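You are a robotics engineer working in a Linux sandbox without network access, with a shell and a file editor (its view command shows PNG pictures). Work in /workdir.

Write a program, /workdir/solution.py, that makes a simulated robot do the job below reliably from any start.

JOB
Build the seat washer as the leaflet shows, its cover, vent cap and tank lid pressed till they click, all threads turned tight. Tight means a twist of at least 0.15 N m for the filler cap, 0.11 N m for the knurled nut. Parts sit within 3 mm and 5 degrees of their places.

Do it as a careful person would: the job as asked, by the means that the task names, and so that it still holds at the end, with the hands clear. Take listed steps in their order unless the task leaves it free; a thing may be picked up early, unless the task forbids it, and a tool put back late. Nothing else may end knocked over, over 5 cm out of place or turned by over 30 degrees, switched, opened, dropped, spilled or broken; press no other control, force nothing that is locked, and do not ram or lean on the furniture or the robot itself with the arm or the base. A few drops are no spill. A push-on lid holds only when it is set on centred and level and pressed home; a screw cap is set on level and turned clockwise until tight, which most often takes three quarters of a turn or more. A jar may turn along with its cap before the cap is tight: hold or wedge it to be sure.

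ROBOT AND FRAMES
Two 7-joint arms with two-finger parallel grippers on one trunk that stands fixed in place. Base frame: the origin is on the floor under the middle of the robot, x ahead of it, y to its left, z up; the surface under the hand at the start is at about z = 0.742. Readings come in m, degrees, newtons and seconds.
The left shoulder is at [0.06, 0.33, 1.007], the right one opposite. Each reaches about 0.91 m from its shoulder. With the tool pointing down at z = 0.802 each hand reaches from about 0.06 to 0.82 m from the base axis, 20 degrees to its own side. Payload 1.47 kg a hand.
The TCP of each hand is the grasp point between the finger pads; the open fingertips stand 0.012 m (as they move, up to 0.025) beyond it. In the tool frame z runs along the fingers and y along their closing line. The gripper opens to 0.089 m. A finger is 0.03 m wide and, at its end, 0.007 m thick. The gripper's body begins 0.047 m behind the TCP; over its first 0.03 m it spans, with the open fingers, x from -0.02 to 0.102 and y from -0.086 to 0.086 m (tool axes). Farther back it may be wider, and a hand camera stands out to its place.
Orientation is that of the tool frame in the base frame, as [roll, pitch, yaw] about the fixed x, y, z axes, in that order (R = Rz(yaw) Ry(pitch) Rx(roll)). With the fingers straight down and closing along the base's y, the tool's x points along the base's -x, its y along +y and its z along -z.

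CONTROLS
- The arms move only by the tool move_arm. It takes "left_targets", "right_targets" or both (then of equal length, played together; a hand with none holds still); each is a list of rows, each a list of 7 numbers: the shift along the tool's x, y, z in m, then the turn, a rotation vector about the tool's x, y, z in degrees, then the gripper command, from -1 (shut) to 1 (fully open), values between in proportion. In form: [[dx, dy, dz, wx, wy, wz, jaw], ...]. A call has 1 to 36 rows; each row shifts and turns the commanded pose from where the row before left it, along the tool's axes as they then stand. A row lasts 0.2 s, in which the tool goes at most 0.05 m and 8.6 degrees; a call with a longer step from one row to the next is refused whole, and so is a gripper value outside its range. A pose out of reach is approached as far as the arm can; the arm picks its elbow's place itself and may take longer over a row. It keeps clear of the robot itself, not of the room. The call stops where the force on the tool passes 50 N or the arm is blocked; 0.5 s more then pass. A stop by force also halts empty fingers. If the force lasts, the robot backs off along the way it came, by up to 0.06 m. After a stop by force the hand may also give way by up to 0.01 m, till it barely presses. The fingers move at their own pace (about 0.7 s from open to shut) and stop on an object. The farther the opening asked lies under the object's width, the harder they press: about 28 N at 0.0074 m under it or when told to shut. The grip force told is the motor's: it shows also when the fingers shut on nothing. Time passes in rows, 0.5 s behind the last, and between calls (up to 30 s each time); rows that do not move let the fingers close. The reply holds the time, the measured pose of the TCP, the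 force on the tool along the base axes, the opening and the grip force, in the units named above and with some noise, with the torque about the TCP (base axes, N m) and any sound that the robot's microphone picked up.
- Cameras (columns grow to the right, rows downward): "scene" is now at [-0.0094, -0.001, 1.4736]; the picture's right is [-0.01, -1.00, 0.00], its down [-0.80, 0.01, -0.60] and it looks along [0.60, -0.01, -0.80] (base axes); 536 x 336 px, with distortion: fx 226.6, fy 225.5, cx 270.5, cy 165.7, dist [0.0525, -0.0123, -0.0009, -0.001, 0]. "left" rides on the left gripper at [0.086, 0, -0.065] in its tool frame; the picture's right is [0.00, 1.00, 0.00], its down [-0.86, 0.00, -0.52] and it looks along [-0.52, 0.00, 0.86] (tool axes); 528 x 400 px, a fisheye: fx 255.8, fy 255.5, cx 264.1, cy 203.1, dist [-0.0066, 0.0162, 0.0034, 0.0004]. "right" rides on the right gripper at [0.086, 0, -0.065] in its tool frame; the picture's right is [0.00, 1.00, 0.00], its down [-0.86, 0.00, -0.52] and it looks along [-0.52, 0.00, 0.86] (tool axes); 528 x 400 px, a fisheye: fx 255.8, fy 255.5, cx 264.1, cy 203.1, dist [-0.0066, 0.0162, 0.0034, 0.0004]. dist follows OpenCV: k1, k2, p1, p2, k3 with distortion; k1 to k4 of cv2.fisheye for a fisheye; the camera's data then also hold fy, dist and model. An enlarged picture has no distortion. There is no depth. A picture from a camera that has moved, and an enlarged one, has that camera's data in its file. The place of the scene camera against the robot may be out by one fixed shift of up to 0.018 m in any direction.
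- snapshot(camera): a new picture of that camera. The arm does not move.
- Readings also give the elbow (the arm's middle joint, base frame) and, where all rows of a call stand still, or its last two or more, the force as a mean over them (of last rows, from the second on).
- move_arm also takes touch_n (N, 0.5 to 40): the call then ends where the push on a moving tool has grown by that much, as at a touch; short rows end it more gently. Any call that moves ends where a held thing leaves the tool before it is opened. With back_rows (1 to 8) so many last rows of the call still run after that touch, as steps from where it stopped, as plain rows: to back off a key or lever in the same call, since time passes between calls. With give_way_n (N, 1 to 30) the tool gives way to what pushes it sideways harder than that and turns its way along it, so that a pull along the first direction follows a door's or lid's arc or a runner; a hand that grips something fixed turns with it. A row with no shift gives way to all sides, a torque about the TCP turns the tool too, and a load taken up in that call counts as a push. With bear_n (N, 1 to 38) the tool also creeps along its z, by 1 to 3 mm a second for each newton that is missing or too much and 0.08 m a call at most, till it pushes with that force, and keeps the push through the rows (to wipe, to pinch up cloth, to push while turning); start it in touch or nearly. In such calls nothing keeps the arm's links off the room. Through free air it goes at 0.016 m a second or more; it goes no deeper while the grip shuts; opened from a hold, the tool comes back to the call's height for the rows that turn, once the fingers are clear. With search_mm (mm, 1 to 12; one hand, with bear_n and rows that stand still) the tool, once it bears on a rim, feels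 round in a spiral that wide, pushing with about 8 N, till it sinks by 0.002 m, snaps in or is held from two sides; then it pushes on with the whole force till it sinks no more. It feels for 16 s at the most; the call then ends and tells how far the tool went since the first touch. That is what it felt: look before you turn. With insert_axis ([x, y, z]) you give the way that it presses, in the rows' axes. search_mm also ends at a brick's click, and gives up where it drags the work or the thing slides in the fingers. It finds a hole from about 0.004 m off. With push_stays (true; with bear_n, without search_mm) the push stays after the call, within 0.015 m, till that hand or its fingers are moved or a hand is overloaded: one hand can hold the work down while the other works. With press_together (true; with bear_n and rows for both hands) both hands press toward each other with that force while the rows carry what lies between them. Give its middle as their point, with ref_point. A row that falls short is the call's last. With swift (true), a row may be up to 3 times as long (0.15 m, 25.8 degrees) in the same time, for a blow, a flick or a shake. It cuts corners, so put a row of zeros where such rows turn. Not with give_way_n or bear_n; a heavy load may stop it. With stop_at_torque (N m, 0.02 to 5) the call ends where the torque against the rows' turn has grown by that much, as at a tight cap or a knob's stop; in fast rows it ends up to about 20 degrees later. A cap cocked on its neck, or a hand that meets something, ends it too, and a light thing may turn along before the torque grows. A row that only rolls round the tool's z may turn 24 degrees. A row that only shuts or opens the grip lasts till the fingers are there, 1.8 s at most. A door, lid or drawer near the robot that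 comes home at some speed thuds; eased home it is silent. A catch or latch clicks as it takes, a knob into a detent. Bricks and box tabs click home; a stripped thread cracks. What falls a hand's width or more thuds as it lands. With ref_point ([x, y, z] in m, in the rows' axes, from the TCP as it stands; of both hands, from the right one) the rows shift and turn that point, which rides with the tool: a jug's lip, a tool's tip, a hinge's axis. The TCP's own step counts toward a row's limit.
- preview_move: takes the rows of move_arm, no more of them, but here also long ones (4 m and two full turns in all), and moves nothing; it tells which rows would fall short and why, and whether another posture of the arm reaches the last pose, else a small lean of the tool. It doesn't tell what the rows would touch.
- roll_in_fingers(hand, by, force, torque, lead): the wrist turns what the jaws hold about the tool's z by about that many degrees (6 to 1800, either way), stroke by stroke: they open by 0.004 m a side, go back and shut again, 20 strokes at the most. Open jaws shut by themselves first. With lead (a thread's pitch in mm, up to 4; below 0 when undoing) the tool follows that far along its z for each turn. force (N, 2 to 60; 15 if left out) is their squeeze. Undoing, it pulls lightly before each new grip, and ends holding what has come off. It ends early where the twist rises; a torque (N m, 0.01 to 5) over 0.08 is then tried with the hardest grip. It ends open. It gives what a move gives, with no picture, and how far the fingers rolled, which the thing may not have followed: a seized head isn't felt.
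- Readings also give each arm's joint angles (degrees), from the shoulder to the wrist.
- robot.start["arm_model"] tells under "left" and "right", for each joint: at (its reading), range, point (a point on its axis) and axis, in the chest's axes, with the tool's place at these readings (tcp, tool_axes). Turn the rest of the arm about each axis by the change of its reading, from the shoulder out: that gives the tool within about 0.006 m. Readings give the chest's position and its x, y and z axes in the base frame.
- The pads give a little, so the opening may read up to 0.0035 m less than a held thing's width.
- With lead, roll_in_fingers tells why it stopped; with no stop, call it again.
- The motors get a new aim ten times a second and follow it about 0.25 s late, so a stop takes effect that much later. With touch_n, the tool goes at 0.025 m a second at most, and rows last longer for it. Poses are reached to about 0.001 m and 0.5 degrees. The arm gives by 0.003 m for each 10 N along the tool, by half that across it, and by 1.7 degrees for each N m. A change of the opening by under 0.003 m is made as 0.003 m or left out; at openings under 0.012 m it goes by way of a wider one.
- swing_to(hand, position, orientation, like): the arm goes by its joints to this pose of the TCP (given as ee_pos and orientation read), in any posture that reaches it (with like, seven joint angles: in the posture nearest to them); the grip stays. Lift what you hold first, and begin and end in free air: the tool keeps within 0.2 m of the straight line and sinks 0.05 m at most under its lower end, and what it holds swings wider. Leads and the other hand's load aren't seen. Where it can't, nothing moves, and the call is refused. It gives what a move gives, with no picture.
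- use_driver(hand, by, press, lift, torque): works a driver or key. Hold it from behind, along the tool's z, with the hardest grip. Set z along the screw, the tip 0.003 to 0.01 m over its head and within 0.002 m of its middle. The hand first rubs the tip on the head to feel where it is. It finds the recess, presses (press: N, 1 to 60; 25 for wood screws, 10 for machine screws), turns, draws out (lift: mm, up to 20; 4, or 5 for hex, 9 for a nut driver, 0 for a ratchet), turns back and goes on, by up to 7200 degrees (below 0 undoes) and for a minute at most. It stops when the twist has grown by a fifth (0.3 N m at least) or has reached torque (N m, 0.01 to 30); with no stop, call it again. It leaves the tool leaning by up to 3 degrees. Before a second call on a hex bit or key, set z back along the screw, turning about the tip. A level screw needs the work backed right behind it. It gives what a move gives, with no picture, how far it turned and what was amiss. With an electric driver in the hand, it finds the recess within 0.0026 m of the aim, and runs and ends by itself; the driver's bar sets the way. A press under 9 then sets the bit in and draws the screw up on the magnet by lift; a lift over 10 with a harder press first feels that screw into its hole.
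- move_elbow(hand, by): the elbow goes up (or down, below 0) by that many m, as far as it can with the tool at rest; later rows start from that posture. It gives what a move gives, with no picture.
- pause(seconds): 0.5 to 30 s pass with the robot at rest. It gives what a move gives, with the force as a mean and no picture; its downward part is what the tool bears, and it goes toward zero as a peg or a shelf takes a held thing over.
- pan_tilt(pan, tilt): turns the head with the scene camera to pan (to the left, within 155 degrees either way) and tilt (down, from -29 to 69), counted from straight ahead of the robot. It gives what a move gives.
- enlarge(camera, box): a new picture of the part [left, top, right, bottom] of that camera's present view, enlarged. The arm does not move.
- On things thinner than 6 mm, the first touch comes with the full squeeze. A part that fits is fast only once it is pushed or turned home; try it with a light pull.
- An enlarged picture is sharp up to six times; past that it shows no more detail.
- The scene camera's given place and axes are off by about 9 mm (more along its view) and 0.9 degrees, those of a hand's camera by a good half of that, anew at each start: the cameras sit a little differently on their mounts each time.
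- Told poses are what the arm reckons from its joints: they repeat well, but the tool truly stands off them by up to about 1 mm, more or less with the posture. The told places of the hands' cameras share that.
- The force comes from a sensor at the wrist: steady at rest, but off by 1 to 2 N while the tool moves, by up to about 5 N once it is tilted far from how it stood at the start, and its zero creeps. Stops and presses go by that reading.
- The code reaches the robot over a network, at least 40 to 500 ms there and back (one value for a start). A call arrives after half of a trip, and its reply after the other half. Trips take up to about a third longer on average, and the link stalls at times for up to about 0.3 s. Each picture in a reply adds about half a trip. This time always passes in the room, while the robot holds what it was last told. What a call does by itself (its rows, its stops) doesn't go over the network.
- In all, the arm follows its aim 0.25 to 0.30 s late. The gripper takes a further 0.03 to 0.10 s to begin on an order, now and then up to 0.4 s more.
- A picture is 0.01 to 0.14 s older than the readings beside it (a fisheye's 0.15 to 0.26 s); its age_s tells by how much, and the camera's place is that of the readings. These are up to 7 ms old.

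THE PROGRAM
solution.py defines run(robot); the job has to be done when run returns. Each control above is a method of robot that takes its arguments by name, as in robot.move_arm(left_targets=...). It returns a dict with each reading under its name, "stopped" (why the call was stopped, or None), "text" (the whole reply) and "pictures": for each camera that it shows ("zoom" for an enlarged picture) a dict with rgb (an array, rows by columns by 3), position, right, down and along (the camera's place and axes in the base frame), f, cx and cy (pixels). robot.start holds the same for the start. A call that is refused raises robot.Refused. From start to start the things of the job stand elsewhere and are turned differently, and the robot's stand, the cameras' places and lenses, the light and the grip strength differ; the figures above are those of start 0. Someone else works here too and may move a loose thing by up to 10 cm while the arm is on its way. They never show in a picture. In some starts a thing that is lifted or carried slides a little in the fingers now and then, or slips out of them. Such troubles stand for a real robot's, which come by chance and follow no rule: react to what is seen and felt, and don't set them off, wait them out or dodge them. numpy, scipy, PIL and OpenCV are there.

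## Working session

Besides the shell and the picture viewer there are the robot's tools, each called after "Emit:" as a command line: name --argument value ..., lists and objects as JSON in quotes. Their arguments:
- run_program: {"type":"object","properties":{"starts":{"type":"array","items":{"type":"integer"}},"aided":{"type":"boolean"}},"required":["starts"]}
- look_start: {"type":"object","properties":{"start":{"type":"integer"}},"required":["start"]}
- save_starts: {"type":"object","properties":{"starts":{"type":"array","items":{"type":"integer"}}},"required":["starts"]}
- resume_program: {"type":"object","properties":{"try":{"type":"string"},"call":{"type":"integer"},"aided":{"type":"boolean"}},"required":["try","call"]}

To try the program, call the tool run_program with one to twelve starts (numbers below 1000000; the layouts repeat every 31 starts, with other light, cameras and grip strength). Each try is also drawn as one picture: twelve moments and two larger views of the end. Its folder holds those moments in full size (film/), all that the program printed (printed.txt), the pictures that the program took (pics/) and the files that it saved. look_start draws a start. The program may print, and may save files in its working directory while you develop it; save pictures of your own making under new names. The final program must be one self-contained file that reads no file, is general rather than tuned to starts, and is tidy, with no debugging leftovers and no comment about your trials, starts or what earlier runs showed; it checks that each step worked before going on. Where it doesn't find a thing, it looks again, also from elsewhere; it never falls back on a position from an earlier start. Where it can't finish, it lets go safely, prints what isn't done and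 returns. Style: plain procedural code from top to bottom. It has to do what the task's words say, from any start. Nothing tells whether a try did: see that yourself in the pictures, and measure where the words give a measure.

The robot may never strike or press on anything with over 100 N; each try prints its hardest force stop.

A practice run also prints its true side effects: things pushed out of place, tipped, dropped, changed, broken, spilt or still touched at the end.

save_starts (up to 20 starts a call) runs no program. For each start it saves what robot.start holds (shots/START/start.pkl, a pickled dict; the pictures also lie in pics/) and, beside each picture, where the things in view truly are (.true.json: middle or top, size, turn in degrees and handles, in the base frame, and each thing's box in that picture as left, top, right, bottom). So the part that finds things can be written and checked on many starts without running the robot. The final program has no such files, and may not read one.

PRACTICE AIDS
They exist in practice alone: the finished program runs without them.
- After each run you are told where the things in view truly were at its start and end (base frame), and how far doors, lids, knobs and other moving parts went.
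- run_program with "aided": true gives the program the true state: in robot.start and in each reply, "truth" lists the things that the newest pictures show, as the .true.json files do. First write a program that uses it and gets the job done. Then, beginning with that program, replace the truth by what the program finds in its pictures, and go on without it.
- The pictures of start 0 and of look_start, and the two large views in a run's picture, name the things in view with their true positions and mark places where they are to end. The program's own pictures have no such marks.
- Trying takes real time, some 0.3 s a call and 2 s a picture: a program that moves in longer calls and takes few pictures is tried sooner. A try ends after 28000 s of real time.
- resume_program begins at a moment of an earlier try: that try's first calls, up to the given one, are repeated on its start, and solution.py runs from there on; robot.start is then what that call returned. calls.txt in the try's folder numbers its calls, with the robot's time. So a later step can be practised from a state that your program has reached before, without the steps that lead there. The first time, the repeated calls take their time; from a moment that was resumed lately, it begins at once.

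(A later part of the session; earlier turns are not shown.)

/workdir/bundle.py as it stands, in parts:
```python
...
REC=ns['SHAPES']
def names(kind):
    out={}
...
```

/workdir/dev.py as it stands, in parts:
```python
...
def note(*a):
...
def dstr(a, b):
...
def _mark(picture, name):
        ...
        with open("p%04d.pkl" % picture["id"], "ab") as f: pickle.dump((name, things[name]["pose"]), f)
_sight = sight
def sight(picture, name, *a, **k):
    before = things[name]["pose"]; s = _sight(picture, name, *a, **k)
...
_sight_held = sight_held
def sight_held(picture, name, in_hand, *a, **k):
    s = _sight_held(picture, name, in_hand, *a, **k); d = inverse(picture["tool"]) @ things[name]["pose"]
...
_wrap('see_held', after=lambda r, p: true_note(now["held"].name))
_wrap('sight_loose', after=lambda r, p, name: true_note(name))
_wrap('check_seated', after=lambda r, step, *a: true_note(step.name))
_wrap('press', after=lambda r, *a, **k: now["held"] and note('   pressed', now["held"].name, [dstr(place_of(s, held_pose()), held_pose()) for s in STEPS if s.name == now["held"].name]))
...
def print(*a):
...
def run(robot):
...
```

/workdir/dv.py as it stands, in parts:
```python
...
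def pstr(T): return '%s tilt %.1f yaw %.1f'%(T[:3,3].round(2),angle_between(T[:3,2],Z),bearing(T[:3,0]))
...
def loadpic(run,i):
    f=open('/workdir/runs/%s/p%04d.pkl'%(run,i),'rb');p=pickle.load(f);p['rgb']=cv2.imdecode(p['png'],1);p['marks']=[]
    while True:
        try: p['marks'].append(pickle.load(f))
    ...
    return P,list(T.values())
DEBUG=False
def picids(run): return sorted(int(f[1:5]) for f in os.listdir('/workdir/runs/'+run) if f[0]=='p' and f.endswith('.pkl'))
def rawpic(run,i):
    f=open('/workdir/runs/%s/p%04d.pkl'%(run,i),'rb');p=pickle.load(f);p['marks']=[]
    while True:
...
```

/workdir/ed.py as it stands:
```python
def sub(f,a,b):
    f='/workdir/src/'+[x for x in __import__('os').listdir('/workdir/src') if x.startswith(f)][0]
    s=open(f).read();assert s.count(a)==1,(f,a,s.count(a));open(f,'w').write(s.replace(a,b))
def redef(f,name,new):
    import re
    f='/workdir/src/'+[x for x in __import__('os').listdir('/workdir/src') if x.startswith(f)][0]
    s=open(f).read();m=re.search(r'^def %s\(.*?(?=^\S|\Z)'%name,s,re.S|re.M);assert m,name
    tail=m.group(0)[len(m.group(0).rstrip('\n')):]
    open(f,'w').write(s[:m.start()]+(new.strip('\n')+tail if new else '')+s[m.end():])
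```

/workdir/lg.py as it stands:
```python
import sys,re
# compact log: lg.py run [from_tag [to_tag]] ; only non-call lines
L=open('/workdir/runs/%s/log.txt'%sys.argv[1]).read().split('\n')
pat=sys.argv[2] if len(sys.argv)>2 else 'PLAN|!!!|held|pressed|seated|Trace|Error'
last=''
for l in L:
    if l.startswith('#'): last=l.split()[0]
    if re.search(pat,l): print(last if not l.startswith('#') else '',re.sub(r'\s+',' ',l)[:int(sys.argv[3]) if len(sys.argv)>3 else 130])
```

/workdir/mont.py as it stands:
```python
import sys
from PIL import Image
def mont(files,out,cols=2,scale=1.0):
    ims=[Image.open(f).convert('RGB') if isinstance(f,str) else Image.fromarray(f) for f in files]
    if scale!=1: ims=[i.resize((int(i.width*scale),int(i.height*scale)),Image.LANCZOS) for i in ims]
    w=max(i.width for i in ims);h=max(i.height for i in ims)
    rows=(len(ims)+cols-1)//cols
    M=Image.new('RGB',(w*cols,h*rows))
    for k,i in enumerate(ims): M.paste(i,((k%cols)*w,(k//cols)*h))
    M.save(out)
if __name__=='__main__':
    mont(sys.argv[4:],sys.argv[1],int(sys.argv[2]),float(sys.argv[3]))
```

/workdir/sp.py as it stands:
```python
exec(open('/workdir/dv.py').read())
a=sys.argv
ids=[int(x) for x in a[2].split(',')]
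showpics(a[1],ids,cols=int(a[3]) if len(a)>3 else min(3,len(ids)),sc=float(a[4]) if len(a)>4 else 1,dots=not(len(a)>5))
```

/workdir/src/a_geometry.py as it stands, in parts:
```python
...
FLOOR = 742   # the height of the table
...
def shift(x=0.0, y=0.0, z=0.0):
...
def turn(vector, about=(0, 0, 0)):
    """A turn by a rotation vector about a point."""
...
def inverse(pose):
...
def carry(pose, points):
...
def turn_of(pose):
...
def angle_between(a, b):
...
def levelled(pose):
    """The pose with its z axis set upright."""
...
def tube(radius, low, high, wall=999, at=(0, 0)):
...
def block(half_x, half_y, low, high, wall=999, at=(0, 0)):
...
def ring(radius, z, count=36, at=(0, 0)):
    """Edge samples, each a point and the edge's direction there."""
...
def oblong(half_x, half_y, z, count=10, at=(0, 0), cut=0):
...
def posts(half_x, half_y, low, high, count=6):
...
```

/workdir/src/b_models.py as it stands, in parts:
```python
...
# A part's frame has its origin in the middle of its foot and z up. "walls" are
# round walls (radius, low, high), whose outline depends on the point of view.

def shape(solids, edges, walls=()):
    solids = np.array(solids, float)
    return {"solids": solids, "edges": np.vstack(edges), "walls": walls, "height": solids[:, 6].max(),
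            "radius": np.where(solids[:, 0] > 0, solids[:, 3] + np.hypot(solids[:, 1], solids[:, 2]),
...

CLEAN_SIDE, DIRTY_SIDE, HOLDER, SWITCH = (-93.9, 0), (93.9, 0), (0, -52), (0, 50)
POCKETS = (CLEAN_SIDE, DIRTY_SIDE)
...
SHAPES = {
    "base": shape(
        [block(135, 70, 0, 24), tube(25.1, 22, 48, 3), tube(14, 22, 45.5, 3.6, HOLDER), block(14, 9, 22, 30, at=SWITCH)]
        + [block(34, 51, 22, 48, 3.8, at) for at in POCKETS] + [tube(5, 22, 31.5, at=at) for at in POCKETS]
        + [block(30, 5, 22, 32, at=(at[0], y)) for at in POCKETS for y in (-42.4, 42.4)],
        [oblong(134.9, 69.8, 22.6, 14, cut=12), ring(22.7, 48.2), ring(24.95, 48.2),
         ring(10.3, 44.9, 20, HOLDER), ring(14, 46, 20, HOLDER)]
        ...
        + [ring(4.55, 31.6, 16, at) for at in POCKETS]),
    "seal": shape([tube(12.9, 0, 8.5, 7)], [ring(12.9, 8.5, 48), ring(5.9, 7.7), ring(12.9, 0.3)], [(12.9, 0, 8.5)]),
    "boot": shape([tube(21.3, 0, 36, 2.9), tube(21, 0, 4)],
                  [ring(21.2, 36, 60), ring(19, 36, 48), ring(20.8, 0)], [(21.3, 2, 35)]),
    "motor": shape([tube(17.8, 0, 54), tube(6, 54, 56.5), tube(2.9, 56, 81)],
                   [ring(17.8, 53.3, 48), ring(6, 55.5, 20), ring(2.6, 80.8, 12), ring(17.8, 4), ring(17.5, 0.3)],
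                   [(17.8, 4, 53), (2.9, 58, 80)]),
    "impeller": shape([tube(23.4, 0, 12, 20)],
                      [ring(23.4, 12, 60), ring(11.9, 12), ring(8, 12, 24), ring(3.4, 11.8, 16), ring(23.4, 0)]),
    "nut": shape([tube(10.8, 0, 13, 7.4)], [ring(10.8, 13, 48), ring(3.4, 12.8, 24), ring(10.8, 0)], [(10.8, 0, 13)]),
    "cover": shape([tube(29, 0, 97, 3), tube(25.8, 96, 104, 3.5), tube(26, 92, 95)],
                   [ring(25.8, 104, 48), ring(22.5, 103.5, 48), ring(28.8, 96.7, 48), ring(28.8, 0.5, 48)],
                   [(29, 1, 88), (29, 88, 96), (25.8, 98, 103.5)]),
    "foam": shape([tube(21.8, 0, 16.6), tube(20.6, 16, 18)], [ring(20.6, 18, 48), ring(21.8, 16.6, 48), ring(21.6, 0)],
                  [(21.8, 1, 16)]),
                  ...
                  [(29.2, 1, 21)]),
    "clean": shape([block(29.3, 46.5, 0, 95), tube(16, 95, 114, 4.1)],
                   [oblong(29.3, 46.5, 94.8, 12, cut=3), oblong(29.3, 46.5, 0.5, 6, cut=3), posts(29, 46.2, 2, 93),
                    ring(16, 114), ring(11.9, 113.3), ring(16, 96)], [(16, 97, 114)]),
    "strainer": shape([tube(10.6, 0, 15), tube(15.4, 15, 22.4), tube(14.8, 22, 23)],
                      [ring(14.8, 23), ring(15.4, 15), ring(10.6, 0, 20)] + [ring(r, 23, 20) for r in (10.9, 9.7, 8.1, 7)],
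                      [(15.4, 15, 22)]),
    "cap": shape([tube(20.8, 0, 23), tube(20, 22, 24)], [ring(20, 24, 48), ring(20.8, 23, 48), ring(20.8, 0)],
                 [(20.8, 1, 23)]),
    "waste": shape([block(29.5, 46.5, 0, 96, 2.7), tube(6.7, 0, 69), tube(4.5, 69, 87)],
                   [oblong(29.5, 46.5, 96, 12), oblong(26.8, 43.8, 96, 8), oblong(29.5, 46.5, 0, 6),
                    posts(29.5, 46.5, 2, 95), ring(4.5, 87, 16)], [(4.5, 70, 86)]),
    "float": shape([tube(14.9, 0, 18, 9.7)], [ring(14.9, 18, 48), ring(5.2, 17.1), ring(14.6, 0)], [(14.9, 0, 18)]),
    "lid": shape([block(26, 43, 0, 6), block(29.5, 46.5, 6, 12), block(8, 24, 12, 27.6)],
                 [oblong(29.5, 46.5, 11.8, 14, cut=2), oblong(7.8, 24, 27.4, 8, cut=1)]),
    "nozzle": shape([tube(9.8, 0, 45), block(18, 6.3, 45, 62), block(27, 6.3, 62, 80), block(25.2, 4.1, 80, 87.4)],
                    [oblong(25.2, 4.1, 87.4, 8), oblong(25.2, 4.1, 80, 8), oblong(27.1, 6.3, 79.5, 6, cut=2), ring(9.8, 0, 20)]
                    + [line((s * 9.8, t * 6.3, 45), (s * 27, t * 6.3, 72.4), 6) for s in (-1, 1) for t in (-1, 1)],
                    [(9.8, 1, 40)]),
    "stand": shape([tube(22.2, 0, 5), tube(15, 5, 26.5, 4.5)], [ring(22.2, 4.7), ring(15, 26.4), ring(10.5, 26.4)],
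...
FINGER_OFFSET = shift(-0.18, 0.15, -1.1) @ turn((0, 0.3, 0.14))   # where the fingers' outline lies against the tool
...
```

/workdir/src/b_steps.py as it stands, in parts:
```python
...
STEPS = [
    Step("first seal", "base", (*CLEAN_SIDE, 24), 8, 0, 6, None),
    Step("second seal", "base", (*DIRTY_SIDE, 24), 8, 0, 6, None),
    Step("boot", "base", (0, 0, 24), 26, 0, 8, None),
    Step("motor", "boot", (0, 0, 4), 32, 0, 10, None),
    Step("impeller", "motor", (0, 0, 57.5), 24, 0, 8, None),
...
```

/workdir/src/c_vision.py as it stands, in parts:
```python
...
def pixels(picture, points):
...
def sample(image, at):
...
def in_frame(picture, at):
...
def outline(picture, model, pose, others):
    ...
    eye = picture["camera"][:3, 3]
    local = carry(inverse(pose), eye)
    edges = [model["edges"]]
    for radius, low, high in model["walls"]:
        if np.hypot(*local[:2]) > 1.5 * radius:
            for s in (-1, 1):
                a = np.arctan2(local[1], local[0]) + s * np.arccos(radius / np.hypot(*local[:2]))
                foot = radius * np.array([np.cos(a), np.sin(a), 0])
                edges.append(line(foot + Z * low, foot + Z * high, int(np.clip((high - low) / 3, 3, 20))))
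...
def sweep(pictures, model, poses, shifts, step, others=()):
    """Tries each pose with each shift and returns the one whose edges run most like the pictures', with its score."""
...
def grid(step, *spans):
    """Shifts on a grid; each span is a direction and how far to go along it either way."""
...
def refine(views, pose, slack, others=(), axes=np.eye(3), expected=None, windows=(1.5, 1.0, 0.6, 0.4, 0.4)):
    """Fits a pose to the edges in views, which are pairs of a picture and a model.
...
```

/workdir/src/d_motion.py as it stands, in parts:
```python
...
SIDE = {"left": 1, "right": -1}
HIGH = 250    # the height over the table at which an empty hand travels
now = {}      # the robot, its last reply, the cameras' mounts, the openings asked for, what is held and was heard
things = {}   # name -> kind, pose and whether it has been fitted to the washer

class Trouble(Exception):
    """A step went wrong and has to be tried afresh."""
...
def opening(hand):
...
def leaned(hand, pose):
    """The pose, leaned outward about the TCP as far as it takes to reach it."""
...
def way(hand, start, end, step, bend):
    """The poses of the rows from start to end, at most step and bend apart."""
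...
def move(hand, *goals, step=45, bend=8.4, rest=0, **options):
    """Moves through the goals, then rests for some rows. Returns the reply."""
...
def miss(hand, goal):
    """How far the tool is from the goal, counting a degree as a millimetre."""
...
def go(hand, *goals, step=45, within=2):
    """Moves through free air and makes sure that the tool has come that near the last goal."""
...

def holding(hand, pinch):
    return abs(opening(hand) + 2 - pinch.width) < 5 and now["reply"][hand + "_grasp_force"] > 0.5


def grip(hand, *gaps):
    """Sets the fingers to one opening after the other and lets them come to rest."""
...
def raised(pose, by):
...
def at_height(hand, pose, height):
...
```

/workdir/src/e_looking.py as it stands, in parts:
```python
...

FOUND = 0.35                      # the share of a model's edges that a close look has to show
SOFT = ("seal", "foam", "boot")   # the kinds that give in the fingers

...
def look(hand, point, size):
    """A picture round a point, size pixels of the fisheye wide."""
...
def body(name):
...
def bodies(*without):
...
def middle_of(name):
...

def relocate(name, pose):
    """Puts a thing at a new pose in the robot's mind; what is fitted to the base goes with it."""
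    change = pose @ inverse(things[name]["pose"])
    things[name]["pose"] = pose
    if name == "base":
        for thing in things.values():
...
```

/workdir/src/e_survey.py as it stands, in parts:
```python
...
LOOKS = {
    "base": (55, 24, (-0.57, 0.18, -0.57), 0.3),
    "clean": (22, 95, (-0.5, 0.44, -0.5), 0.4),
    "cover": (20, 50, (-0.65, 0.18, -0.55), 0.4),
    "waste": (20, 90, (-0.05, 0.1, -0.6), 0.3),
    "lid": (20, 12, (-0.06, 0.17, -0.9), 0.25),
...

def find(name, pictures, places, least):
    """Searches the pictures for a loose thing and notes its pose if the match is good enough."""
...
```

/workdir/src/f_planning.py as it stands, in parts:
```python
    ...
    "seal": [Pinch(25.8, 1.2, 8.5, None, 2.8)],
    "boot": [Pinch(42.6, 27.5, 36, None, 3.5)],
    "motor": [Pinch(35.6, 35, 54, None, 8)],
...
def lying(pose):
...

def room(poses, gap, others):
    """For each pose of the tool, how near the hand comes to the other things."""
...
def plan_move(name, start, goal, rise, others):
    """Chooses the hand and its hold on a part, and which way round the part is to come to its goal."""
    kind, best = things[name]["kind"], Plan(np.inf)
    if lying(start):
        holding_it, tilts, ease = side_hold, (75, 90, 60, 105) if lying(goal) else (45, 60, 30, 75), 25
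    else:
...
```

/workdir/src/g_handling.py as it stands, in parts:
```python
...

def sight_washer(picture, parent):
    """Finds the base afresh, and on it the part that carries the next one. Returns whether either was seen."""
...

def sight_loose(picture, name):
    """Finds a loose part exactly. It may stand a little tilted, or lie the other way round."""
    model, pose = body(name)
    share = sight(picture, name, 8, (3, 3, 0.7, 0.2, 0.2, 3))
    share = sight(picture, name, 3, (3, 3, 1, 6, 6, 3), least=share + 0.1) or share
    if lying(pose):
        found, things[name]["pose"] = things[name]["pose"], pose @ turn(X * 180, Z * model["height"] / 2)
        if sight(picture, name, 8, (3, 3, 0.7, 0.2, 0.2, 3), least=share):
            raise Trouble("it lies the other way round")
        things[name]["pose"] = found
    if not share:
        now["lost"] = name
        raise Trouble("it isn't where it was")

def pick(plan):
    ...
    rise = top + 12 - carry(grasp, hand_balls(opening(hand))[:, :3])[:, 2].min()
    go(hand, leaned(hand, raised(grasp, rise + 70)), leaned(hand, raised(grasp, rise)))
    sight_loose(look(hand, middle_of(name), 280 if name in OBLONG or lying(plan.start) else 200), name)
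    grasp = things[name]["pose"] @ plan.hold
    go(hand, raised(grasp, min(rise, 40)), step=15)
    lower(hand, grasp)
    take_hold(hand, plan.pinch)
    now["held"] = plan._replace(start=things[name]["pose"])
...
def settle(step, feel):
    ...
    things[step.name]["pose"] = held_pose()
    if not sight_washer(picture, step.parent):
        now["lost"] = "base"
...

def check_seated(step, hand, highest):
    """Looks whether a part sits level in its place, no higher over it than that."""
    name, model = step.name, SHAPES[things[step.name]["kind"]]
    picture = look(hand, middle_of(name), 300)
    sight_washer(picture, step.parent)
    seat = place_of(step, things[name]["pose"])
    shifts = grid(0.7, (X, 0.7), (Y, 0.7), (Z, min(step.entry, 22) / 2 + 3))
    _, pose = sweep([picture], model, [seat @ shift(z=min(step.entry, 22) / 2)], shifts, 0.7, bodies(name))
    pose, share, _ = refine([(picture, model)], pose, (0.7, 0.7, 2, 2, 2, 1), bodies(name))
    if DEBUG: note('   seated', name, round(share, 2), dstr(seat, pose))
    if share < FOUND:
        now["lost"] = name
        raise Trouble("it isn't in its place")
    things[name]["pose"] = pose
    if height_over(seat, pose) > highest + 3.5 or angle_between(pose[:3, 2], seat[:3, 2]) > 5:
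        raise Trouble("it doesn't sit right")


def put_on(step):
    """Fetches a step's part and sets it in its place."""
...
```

View /workdir/v.png

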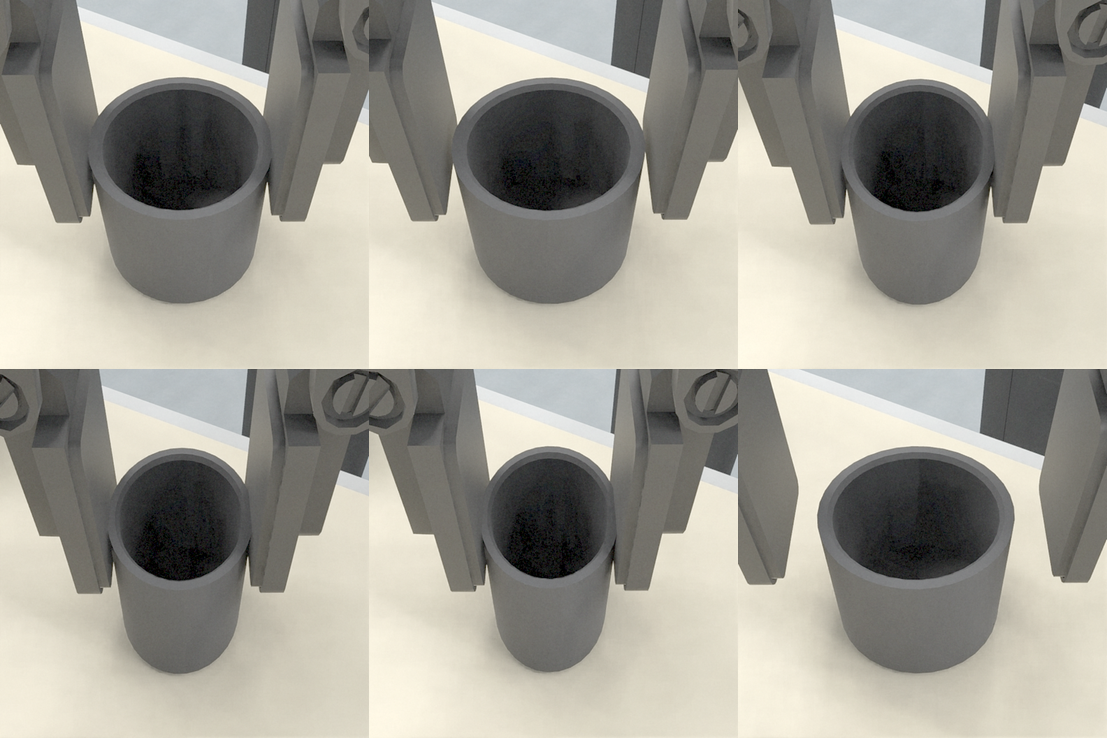

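```bash
cd /workdir
python3 - <<'E'
from ed import *
# walls get a centre
sub('b_m','''def shape(solids, edges, walls=()):
    solids = np.array(solids, float)
''','''def shape(solids, edges, walls=()):
    solids, walls = np.array(solids, float), [(*wall, 0, 0)[:5] for wall in walls]
''')
sub('b_m','''round walls (radius, low, high), whose''','''round walls (radius, low, high and, if off the axis, x and y), whose''')
sub('b_m','''CLEAN_SIDE, DIRTY_SIDE, HOLDER, SWITCH =''','''def joined(parts):
    """One shape made of several, each given with the place of its foot."""
    return shape(np.vstack([model["solids"] + (0, x, y, 0, 0, z, z, 0) for model, (x, y, z) in parts]),
                 [model["edges"] + (*place, 0, 0, 0) for model, place in parts],
                 [np.add(wall, (0, z, z, x, y)) for model, (x, y, z) in parts for wall in model["walls"]])


CLEAN_SIDE, DIRTY_SIDE, HOLDER, SWITCH =''')
sub('c_v','''    local = carry(inverse(pose), eye)
    edges = [model["edges"]]
    for radius, low, high in model["walls"]:
        if np.hypot(*local[:2]) > 1.5 * radius:''','''    edges = [model["edges"]]
    for radius, low, high, x, y in model["walls"]:
        local = carry(inverse(pose), eye) - (x, y, 0)
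        if np.hypot(*local[:2]) > 1.5 * radius:''')
sub('c_v','foot = radius * np.array([np.cos(a), np.sin(a), 0])','foot = radius * np.array([np.cos(a), np.sin(a), 0]) + (x, y, 0)')
sub('f_p','Pinch(42.6, 27.5, 36, None, 3.5)','Pinch(42.6, 26, 36, None, 11)')
redef('d_m','holding','''
def holding(hand, pinch):
    least = max(pinch.width - pinch.squeeze - 1, pinch.width / 2, pinch.width - 13)
    return least < opening(hand) < pinch.width + 3 and now["reply"][hand + "_grasp_force"] > 0.5
''')
sub('d_m','least = max(pinch.width - pinch.squeeze - 1, pinch.width / 2, pinch.width - 13)','least = max(pinch.width - pinch.squeeze - 1, 0.7 * pinch.width - 2)')
redef('d_m','lower','''
def lower(hand, *goals):
    """Lowers the open fingers, feeling for what might be in their way."""
    move(hand, *goals, step=5, rest=2, touch_n=5)
    if miss(hand, goals[-1]) > 3:
        raise Trouble("the fingers met something")
''')
redef('g_h','sight_washer','''
def sight_washer(picture, step):
    """Finds afresh what is built so far, and on it the part that carries a step's part. Returns whether it was seen."""
    base = levelled(things["base"]["pose"])
    relocate("base", raised(base, FLOOR - base[2, 3]))
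    built = [done for done in STEPS[:STEPS.index(step)] if things[done.name]["fitted"]]
    for done in built:
        things[done.name]["pose"] = place_of(done, things[done.name]["pose"])
    names, base = ["base"] + [done.name for done in built], things["base"]["pose"]
    washer = joined([(body(name)[0], (inverse(base) @ things[name]["pose"])[:3, 3]) for name in names])
    views, others, slack = [(picture, washer)], bodies(*names), (3, 3, 1, 0.15, 0.15, 1)
    pose, share, count = refine(views, base, slack, others)
    if share < CLEARLY:
        _, moved = sweep([picture], washer, [base @ turn(Z * yaw) for yaw in np.arange(-3, 3.1, 0.75)],
                         grid(1, (X, 10), (Y, 10)), 1, others)
        moved, moved_share, _ = refine(views, moved, slack, others)
        if moved_share > share + 0.08:
            pose, share = moved, moved_share
    if DEBUG: note('   washer', round(share, 2), count, dstr(base, pose), pstr(pose)); _mark2(picture, pose)
    if count < 30 or share < FOUND:
        return False
    relocate("base", pose)
    if step.parent != "base":
        sight(picture, step.parent, 1.4, (1, 1, 0.2, 0.5, 0.5, 1))
    return True
''')
sub('e_l','''FOUND = 0.35                      # the share of a model's edges that a close look has to show
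''','''FOUND, CLEARLY = 0.4, 0.75        # shares of a model's edges that a close look shows
''')
sub('e_l','''def sight_held(''','''def sight_askew(picture, name, poses, rise, least):
    """Looks for a part that leans, or stands up to rise higher than in one of the poses."""
    model, others = SHAPES[things[name]["kind"]], bodies(name)
    poses = [turn(turn(Z * heading)[:3, 0] * lean, carry(pose, Z * model["height"] / 2)) @ pose for pose in poses
             for lean in (0, 8, 16, 24) for heading in range(0, 360, 45 if lean else 360)]
    _, pose = sweep([picture], model, poses, grid(1.3, (X, 7), (Y, 7), (Z, rise / 2 + 2)) + Z * rise / 2, 1.3, others)
    pose, share, count = refine([(picture, model)], pose, (3, 3, 3, 6, 6, 3), others, windows=(2, 1.5, 1, 0.6, 0.4))
    if count < 20 or share < max(least, FOUND):
        return 0
    things[name]["pose"] = pose
    return share


def sight_held(''')
redef('g_h','sight_loose','''
def sight_loose(picture, name):
    """Finds a loose part exactly. It may stand tilted, or lie the other way round."""
    before = things[name]["pose"]
    share = sight(picture, name, 8, (3, 3, 0.7, 0.2, 0.2, 3))
    if share < 0.85 and not lying(before):
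        share = sight_askew(picture, name, [before], 4, share + 0.1) or share
    if not share:
        now["lost"] = name
        raise Trouble("it isn't where it was")
    if name == "cover" and lying(before) and turn_end_for_end([picture], (3, 3, 0.7, 0.2, 0.2, 3), (2, 1.5, 1, 0.6)):
        raise Trouble("it lies the other way round")
''')
sub('e_s','''def find(name''','''def turn_end_for_end(pictures, slack, windows):
    """Tells by its lip which way round the cover lies. Returns whether that is not as it was thought."""
    model, pose = body("cover")
    merits = []
    for way_round in [pose] + [pose @ shift(z=length) @ turn(X * 180) for length in (90, 97, 104)]:
        way_round, share, count = refine([(picture, model) for picture in pictures], way_round, slack, bodies("cover"), windows=windows)
        lip = carry(way_round, ring(21, 102)[:, :3])
        tints = np.concatenate([sample(colours(picture), pixels(picture, lip))[in_frame(picture, pixels(picture, lip)), 0]
                                for picture in pictures] + [[0]])
        merits.append((count * (share - 0.4) * np.mean(tints < LOOKS["cover"][2][0] / 2), way_round))
    if DEBUG: note('   ends', [round(merit[0], 1) for merit in merits])
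    best = max(range(len(merits)), key=lambda k: merits[k][0])
    if best:
        things["cover"]["pose"] = merits[best][1]
    return best > 0


def find(name''')
sub('e_s','''    relocate(name, pose)
    return True
''','''    relocate(name, pose)
    if name == "cover" and lying(pose):
        turn_end_for_end(pictures, (5, 5, 1, 0.3, 0.3, 4), (4, 3, 2, 1.5))
    return True
''')
redef('g_h','check_seated','''
def check_seated(step, hand, highest):
    """Looks whether a part sits level in its place, no higher over it than that."""
    name = step.name
    picture = look(hand, middle_of(name), 300)
    sight_washer(picture, step)
    seat = place_of(step, things[name]["pose"])
    things[name]["pose"] = seat @ shift(z=highest)
    share = sight(picture, name, 1.4, (0.7, 0.7, 2, 2, 2, 1))
    if share < 0.85:
        share = sight_askew(picture, name, [seat], min(step.entry, 30), share + 0.1) or share
    pose = things[name]["pose"]
    if DEBUG: note('   seated', name, round(share, 2), dstr(seat, pose))
    if not share:
        now["lost"] = name
        raise Trouble("it isn't in its place")
    if height_over(seat, pose) > highest + 3.5 or angle_between(pose[:3, 2], seat[:3, 2]) > 5:
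        raise Trouble("it doesn't sit right")
''')
sub('g_h','sight_washer(picture, step.parent):','sight_washer(picture, step):')
sub('g_h','''    go(hand, leaned(hand, raised(grasp, rise + 70)), leaned(hand, raised(grasp, rise)))
''','''    go(hand, at_height(hand, grasp, max(OVER_ALL, grasp[2, 3] + rise + 10 - FLOOR)))
    lower(hand, leaned(hand, raised(grasp, rise)))
''')
sub('g_h','''    grasp = things[name]["pose"] @ plan.hold
    go(hand, raised(grasp, min(rise, 40)), step=15)
    lower(hand, grasp)
''','''    grasp = squared(things[name]["pose"], things[name]["kind"]) @ plan.hold
    lower(hand, raised(grasp, min(rise - 3, 40)), grasp)
''')
sub('f_p','''def room(''','''def squared(pose, kind):
    """The pose of a part that leans, set upright about its middle; the fingers needn't lean with it."""
    half = SHAPES[kind]["height"] / 2
    return pose if lying(pose) else levelled(pose @ shift(z=half)) @ shift(z=-half)


def room(''')
sub('f_p','''    kind, best = things[name]["kind"], Plan(np.inf)
''','''    kind, best = things[name]["kind"], Plan(np.inf)
    start = squared(start, kind)
''')
sub('d_m','''HIGH = 250    # the height over the table at which an empty hand travels
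''','''HIGH = 250    # the height over the table at which an empty hand travels
OVER_ALL = 130   # the height at which it clears any loose part
''')
s=open('dev.py').read()
s=s.replace("_sight = sight\n",'''def _mark2(picture, pose):
    if "id" in picture:
        with open("p%04d.pkl" % picture["id"], "ab") as f: pickle.dump(("base", pose), f)
_askew = sight_askew
def sight_askew(picture, name, *a, **k):
    s = _askew(picture, name, *a, **k); note('   askew', name, round(s, 2), pstr(things[name]["pose"])); _mark(picture, name); return s
_sight = sight
''')
open('dev.py','w').write(s)
s=open('dv.py').read().replace("DEBUG=False","DEBUG=False\ndef note(*a): print(*a)\ndef _mark2(*a): pass\ndef dstr(a,b): return 'd%s r%s'%((b-a)[:3,3].round(2),turn_of(b@inverse(a)).round(2))")
s=s.replace("p['rgb']=cv2.imdecode(p['png'],1);p['marks']=[]","p['rgb']=cv2.imdecode(p['png'],1);p['marks']=[]\n    if int(run[:3])<30: p['camera']=p['tool']@FINGER_OFFSET@inverse(p['tool'])@p['camera']")
open('dv.py','w').write(s)
E
sed -i 's/def names(kind)/def names(kind)/' bundle.py; grep -n "sight_washer" src/*.py
time python3 bundle.py seal,boot,motor,impeller,nut,cover,foam,vent,clean,strainer,cap,waste,float,lid,nozzle,base 028_start3 028_start9 028_start1 2>&1 | grep -v "^('m"
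```

```text
src/g_handling.py:12:def sight_washer(picture, step):
src/g_handling.py:144:    if not sight_washer(picture, step):
src/g_handling.py:170:    sight_washer(picture, step)
381
median 2.364 381
median 1.305 381
median 0.965 381
median 0.828 381
median 0.731 381
median 0.68 381
median 0.64 381
median 0.608 381
median 0.594 381
median 0.573 381
median 0.554 381
median 0.543 381
global [0.1631, -0.0105, 0.3586, 0.0286, 0.1112, -0.072, -0.0001] [0.19, 0.208, 0.206, 0.061, 0.061, 0.061, 0.0]

 base oblong (134.9, 69.8, 22.6) found 0.85: 135.10(0.04) 69.81(0.02) 22.56(0.08) 
 base ring (22.7, 48.2) found 0.80: 22.71(0.01) 48.29(0.08) 
 base ring (24.95, 48.2) found 0.78: 24.96(0.01) 48.08(0.07) 
 base ring (10.3, 44.9) found 0.76: 10.23(0.02) 44.63(0.07) 
 base aty 52 found 0.78: 51.99(0.02) 
 base ring (14, 46) found 0.80: 14.00(0.02) 46.00(0.07) 
 base oblong (30.1, 47.1, 48) found 0.94: 30.09(0.01) 47.15(0.01) 47.77(0.07) 
 base atx 93.9 found 0.92: 93.99(0.02) 
 base oblong (33.9, 50.7, 48) found 0.92: 33.91(0.01) 50.69(0.01) 47.87(0.07) 
 base ring (4.55, 31.6) found 0.90: 4.56(0.01) 31.42(0.07) 
 cap ring (20, 24) found 0.87: 20.96(0.01) 22.96(0.08) 
 cap ring (20.8, 23) found 0.87: 20.96(0.01) 22.96(0.08) 
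 cap ring (20.8, 0) found 0.92: 20.68(0.03) 0.81(0.11) 
 cap wall (20.8, 1, 23) found 0.95: 20.72(0.02) 
 waste oblong (29.5, 46.5, 96) found 0.95: 29.16(0.05) 46.17(0.06) 95.78(0.19) 
 waste oblong (26.8, 43.8, 96) found 0.80: 26.23(0.05) 43.45(0.07) 96.09(0.20) 
 waste oblong (29.5, 46.5, 0) found 1.00: 28.73(0.34) 45.91(0.27) 0.58(0.45) 
 waste posts (29.5, 46.5) found 0.86: 29.15(0.10) 46.05(0.10) 
 waste ring (4.5, 87) found 0.83: 4.57(0.04) 87.04(0.22) 
 waste wall (4.5, 70, 86) found 0.50: 4.71(0.06) 
 lid oblong (29.5, 46.5, 11.8) found 0.95: 28.59(0.02) 45.97(0.03) 11.52(0.10) 
 lid oblong (7.8, 24, 27.4) found 0.00: 7.80(0.50) 24.37(0.02) 26.22(0.11) 
 boot ring (21.2, 36) found 0.92: 21.30(0.02) 35.90(0.11) 
 boot ring (19, 36) found 0.86: 18.16(0.02) 34.99(0.11) 
 boot ring (20.8, 0) found 1.00: 21.18(0.04) 1.32(0.15) 
 boot wall (21.3, 2, 35) found 0.99: 21.29(0.02) 
 impeller ring (23.4, 12) found 0.90: 23.62(0.02) 11.96(0.10) 
 impeller ring (11.9, 12) found 0.90: 11.73(0.02) 11.92(0.10) 
 impeller ring (8, 12) found 0.93: 8.07(0.02) 11.98(0.10) 
 impeller ring (3.4, 11.8) found 0.85: 2.72(0.04) 11.86(0.10) 
 impeller ring (23.4, 0) found 0.78: 23.20(0.06) 0.18(0.11) 
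 clean oblong (29.3, 46.5, 94.8) found 0.88: 29.20(0.02) 46.14(0.02) 94.04(0.09) 
 clean oblong (29.3, 46.5, 0.5) found 0.83: 28.91(0.07) 46.18(0.07) 1.21(0.15) 
 clean posts (29, 46.2) found 0.76: 29.04(0.06) 44.93(0.08) 
 clean ring (16, 114) found 0.88: 16.04(0.01) 114.47(0.09) 
 clean ring (11.9, 113.3) found 0.80: 12.03(0.02) 113.19(0.09) 
 clean ring (16, 96) found 0.94: 16.10(0.03) 96.98(0.11) 
 clean wall (16, 97, 114) found 0.99: 16.14(0.02) 
 cover ring (25.8, 104) found 0.76: 25.90(0.02) 104.09(0.23) 
 cover ring (22.5, 103.5) found 0.57: 22.61(0.03) 104.63(0.23) 
 cover ring (28.8, 96.7) found 0.78: 28.77(0.02) 95.93(0.23) 
 cover ring (28.8, 0.5) found 0.86: 27.79(0.05) -0.08(0.23) 
 cover wall (29, 1, 88) found 0.76: 28.92(0.02) 
 cover wall (29, 88, 96) found 0.67: 28.69(0.04) 
 cover wall (25.8, 98, 103.5) found 0.75: 25.88(0.04) 
 motor ring (17.8, 53.3) found 0.55: 17.78(0.03) 52.62(0.12) 
 motor ring (6, 55.5) found 0.86: 5.91(0.04) 54.30(0.13) 
 motor ring (2.6, 80.8) found 0.68: 3.14(0.04) 79.90(0.13) 
 motor ring (17.8, 4) found 0.72: 18.69(0.06) 3.48(0.17) 
 motor ring (17.5, 0.3) found 0.80: 18.08(0.06) 1.80(0.19) 
 motor wall (17.8, 4, 53) found 0.63: 17.72(0.03) 
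 motor wall (2.9, 58, 80) found 0.87: 2.94(0.03) 
 float ring (14.9, 18) found 0.98: 14.91(0.01) 17.98(0.09) 
 float ring (5.2, 17.1) found 0.99: 5.09(0.01) 17.13(0.09) 
 float ring (14.6, 0) found 0.97: 14.79(0.03) 1.36(0.11) 
 float wall (14.9, 0, 18) found 0.99: 14.88(0.02) 
 nozzle oblong (25.2, 4.1, 87.4) found 0.84: 25.09(0.03) 4.10(0.02) 88.22(0.09) 
 nozzle oblong (25.2, 4.1, 80) found 0.71: 25.02(0.08) 3.54(0.07) 79.99(0.12) 
 nozzle oblong (27.1, 6.3, 79.5) found 0.62: 27.00(0.05) 6.53(0.04) 79.20(0.09) 
 nozzle ring (9.8, 0) found 0.87: 9.48(0.06) 1.62(0.15) 
 nozzle wall (9.8, 1, 40) found 0.84: 9.41(0.03) 
 strainer ring (14.8, 23) found 0.85: 15.38(0.02) 22.82(0.08) 
 strainer ring (15.4, 15) found 0.67: 15.46(0.03) 15.04(0.09) 
 strainer ring (10.6, 0) found 0.41: 11.50(0.06) -0.51(0.12) 
 strainer ring (10.9, 23) found 0.84: 11.51(0.02) 23.38(0.08) 
 strainer ring (9.7, 23) found 0.56: 10.22(0.03) 22.05(0.08) 
 strainer ring (8.1, 23) found 0.72: 8.23(0.02) 23.29(0.08) 
 strainer ring (7, 23) found 0.78: 6.91(0.02) 23.32(0.08) 
 strainer wall (15.4, 15, 22) found 0.69: 14.99(0.05) 
 foam ring (20.6, 18) found 0.98: 21.79(0.01) 16.54(0.08) 
 foam ring (21.8, 16.6) found 0.98: 21.80(0.01) 16.54(0.08) 
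 foam ring (21.6, 0) found 0.85: 21.93(0.03) 0.79(0.12) 
 foam wall (21.8, 1, 16) found 0.82: 21.73(0.03) 
 seal ring (12.9, 8.5) found 0.91: 12.95(0.01) 8.61(0.11) 
 seal ring (5.9, 7.7) found 0.96: 5.93(0.01) 7.82(0.11) 
 seal ring (12.9, 0.3) found 0.96: 13.03(0.02) 1.15(0.12) 
 seal wall (12.9, 0, 8.5) found 1.00: 12.96(0.02) 
 nut ring (10.8, 13) found 0.95: 10.75(0.01) 13.01(0.08) 
 nut ring (3.4, 12.8) found 0.89: 3.08(0.01) 12.88(0.08) 
 nut ring (10.8, 0) found 0.92: 10.72(0.02) 0.47(0.09) 
 nut wall (10.8, 0, 13) found 0.86: 10.63(0.02) 
real	3m10.517s
user	4m35.359s
sys	0m1.844s
```

```bash
cd /workdir; python3 - <<'E'
from ed import *
for a,b in [
('(-93.9, 0), (93.9, 0)','(-94, 0), (94, 0)'),('oblong(134.9, 69.8','oblong(135, 69.8'),
('[ring(12.9, 8.5, 48), ring(5.9, 7.7), ring(12.9, 0.3)], [(12.9, 0, 8.5)]','[ring(12.95, 8.5, 48), ring(5.9, 7.7), ring(12.95, 1)], [(12.95, 1, 8.5)]'),
('[ring(21.2, 36, 60), ring(19, 36, 48), ring(20.8, 0)]','[ring(21.3, 35.9, 60), ring(18.2, 35, 48), ring(21.2, 1.3)]'),
('tube(21.3, 0, 36, 2.9)','tube(21.3, 0, 36, 2.7)'),
('[ring(17.8, 53.3, 48), ring(6, 55.5, 20), ring(2.6, 80.8, 12), ring(17.8, 4), ring(17.5, 0.3)]','[ring(17.8, 53, 48), ring(6, 55, 20), ring(2.9, 80.4, 12), ring(17.8, 4), ring(17.8, 1)]'),
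('[ring(23.4, 12, 60), ring(11.9, 12), ring(8, 12, 24), ring(3.4, 11.8, 16), ring(23.4, 0)]','[ring(23.55, 12, 60), ring(11.75, 12), ring(8.05, 12, 24), ring(2.9, 11.9, 16), ring(23.3, 0.2)]'),
('[ring(10.8, 13, 48), ring(3.4, 12.8, 24), ring(10.8, 0)], [(10.8, 0, 13)]','[ring(10.75, 13, 48), ring(3.1, 12.9, 24), ring(10.7, 0.5)], [(10.7, 0, 13)]'),
('[ring(25.8, 104, 48), ring(22.5, 103.5, 48), ring(28.8, 96.7, 48), ring(28.8, 0.5, 48)]','[ring(25.9, 104, 48), ring(22.6, 104, 48), ring(28.8, 96.2, 48), ring(28.6, 0.5, 48)]'),
('[(29, 1, 88), (29, 88, 96), (25.8, 98, 103.5)]','[(28.9, 1, 88), (28.9, 88, 96), (25.85, 98, 103.5)]'),
('tube(29, 0, 97, 3)','tube(28.9, 0, 96.5, 3)'),
('ring(21.8, 16.6, 48), ring(21.6, 0)]','ring(21.8, 16.6, 48), ring(21.8, 0.8)]'),
('block(29.3, 46.5, 0, 95), tube(16, 95, 114, 4.1)','block(29.2, 46.2, 0, 94.4), tube(16, 94, 114, 4)'),
('oblong(29.3, 46.5, 94.8, 12, cut=3), oblong(29.3, 46.5, 0.5, 6, cut=3), posts(29, 46.2, 2, 93)','oblong(29.2, 46.15, 94.1, 12, cut=3), oblong(29, 46.15, 1.2, 6, cut=3), posts(29, 45.7, 2, 93)'),
('ring(16, 114), ring(11.9, 113.3), ring(16, 96)], [(16, 97, 114)]','ring(16.05, 114.2), ring(12, 113.2), ring(16.1, 96.8)], [(16.1, 97, 114)]'),
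('[ring(14.8, 23), ring(15.4, 15), ring(10.6, 0, 20)] + [ring(r, 23, 20) for r in (10.9, 9.7, 8.1, 7)]','[ring(15.4, 22.7, 48), ring(15.4, 15), ring(11, 0, 20)] + [ring(r, 23.2, 20) for r in (11.3, 9.9, 8.2, 6.9)]'),
('[ring(20, 24, 48), ring(20.8, 23, 48), ring(20.8, 0)]','[ring(20, 24, 24), ring(20.9, 23, 60), ring(20.7, 0.8)]'),
('block(29.5, 46.5, 0, 96, 2.7)','block(29.2, 46.2, 0, 96, 2.8)'),
('''[oblong(29.5, 46.5, 96, 12), oblong(26.8, 43.8, 96, 8), oblong(29.5, 46.5, 0, 6),
                    posts(29.5, 46.5, 2, 95)''','''[oblong(29.2, 46.2, 95.9, 12), oblong(26.3, 43.4, 96, 8), oblong(29.1, 46.1, 0.5, 6),
                    posts(29.15, 46.1, 2, 95)'''),
('ring(5.2, 17.1), ring(14.6, 0)]','ring(5.1, 17.1), ring(14.8, 1.3)]'),
('oblong(25.2, 4.1, 87.4, 8), oblong(25.2, 4.1, 80, 8), oblong(27.1, 6.3, 79.5, 6, cut=2), ring(9.8, 0, 20)','oblong(25.1, 4.1, 88, 8), oblong(25.1, 4, 80, 8), oblong(27, 6.4, 79.3, 6, cut=2), ring(9.5, 1.3, 20)'),
('block(25.2, 4.1, 80, 87.4)','block(25.1, 4.1, 80, 88)'),('tube(9.8, 0, 45)','tube(9.5, 0, 45)'),('[(9.8, 1, 40)]','[(9.5, 1, 40)]'),
]: sub('b_m',a,b)
E
python3 lg.py 028_start3 'picture' | tail -9 | tr '\n' ' '; python3 sp.py 028_start3 552,557,564,567,574,521 3 0.8
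```

```text
 #551 picture right  #557 picture right  #564 picture right  #567 picture right  #574 picture right  #578 picture right  #580 picture right  #586 picture right  #594 picture right Traceback (most recent call last):
  File "/workdir/sp.py", line 4, in <module>
    showpics(a[1],ids,cols=int(a[3]) if len(a)>3 else min(3,len(ids)),sc=float(a[4]) if len(a)>4 else 1,dots=not(len(a)>5))
    ~~~~~~~~^^^^^^^^^^^^^^^^^^^^^^^^^^^^^^^^^^^^^^^^^^^^^^^^^^^^^^^^^^^^^^^^^^^^^^^^^^^^^^^^^^^^^^^^^^^^^^^^^^^^^^^^^^^^^^^
  File "<string>", line 48, in showpics
  File "<string>", line 37, in loadpic
FileNotFoundError: [Errno 2] No such file or directory: '/workdir/runs/028_start3/p0552.pkl'
```

View /workdir/v.png

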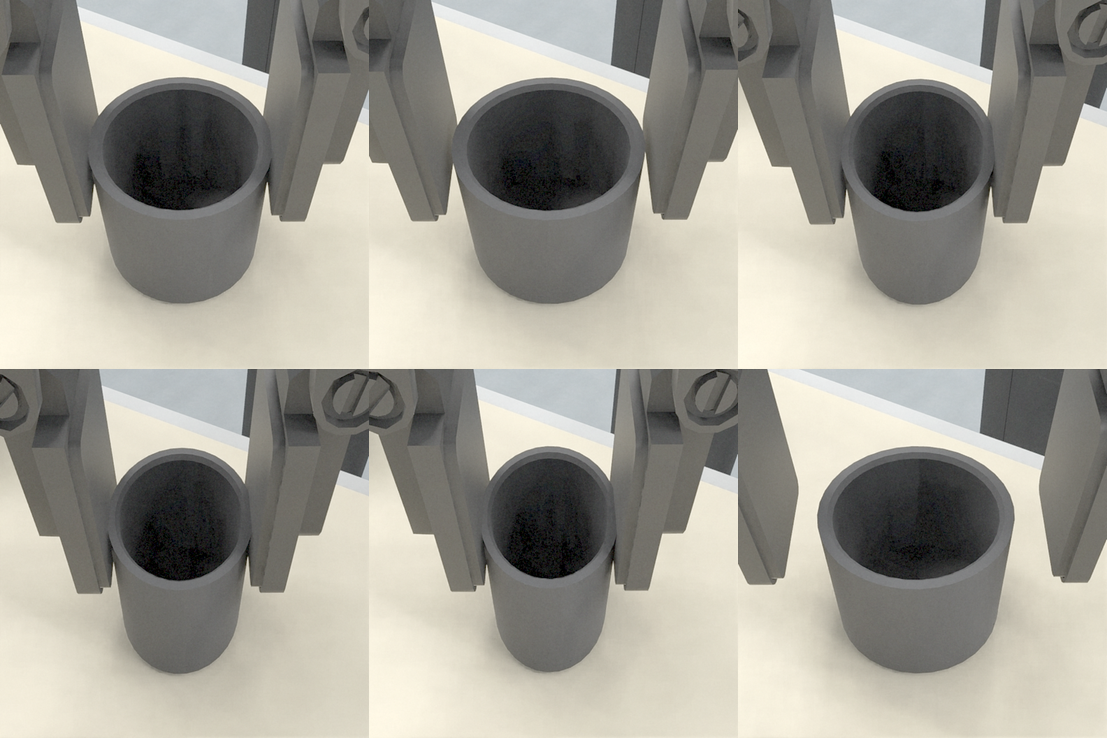

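```bash
cd /workdir; python3 sp.py 028_start3 551,557,564,567,574,521 3 0.9
```

```text
(no output)
```

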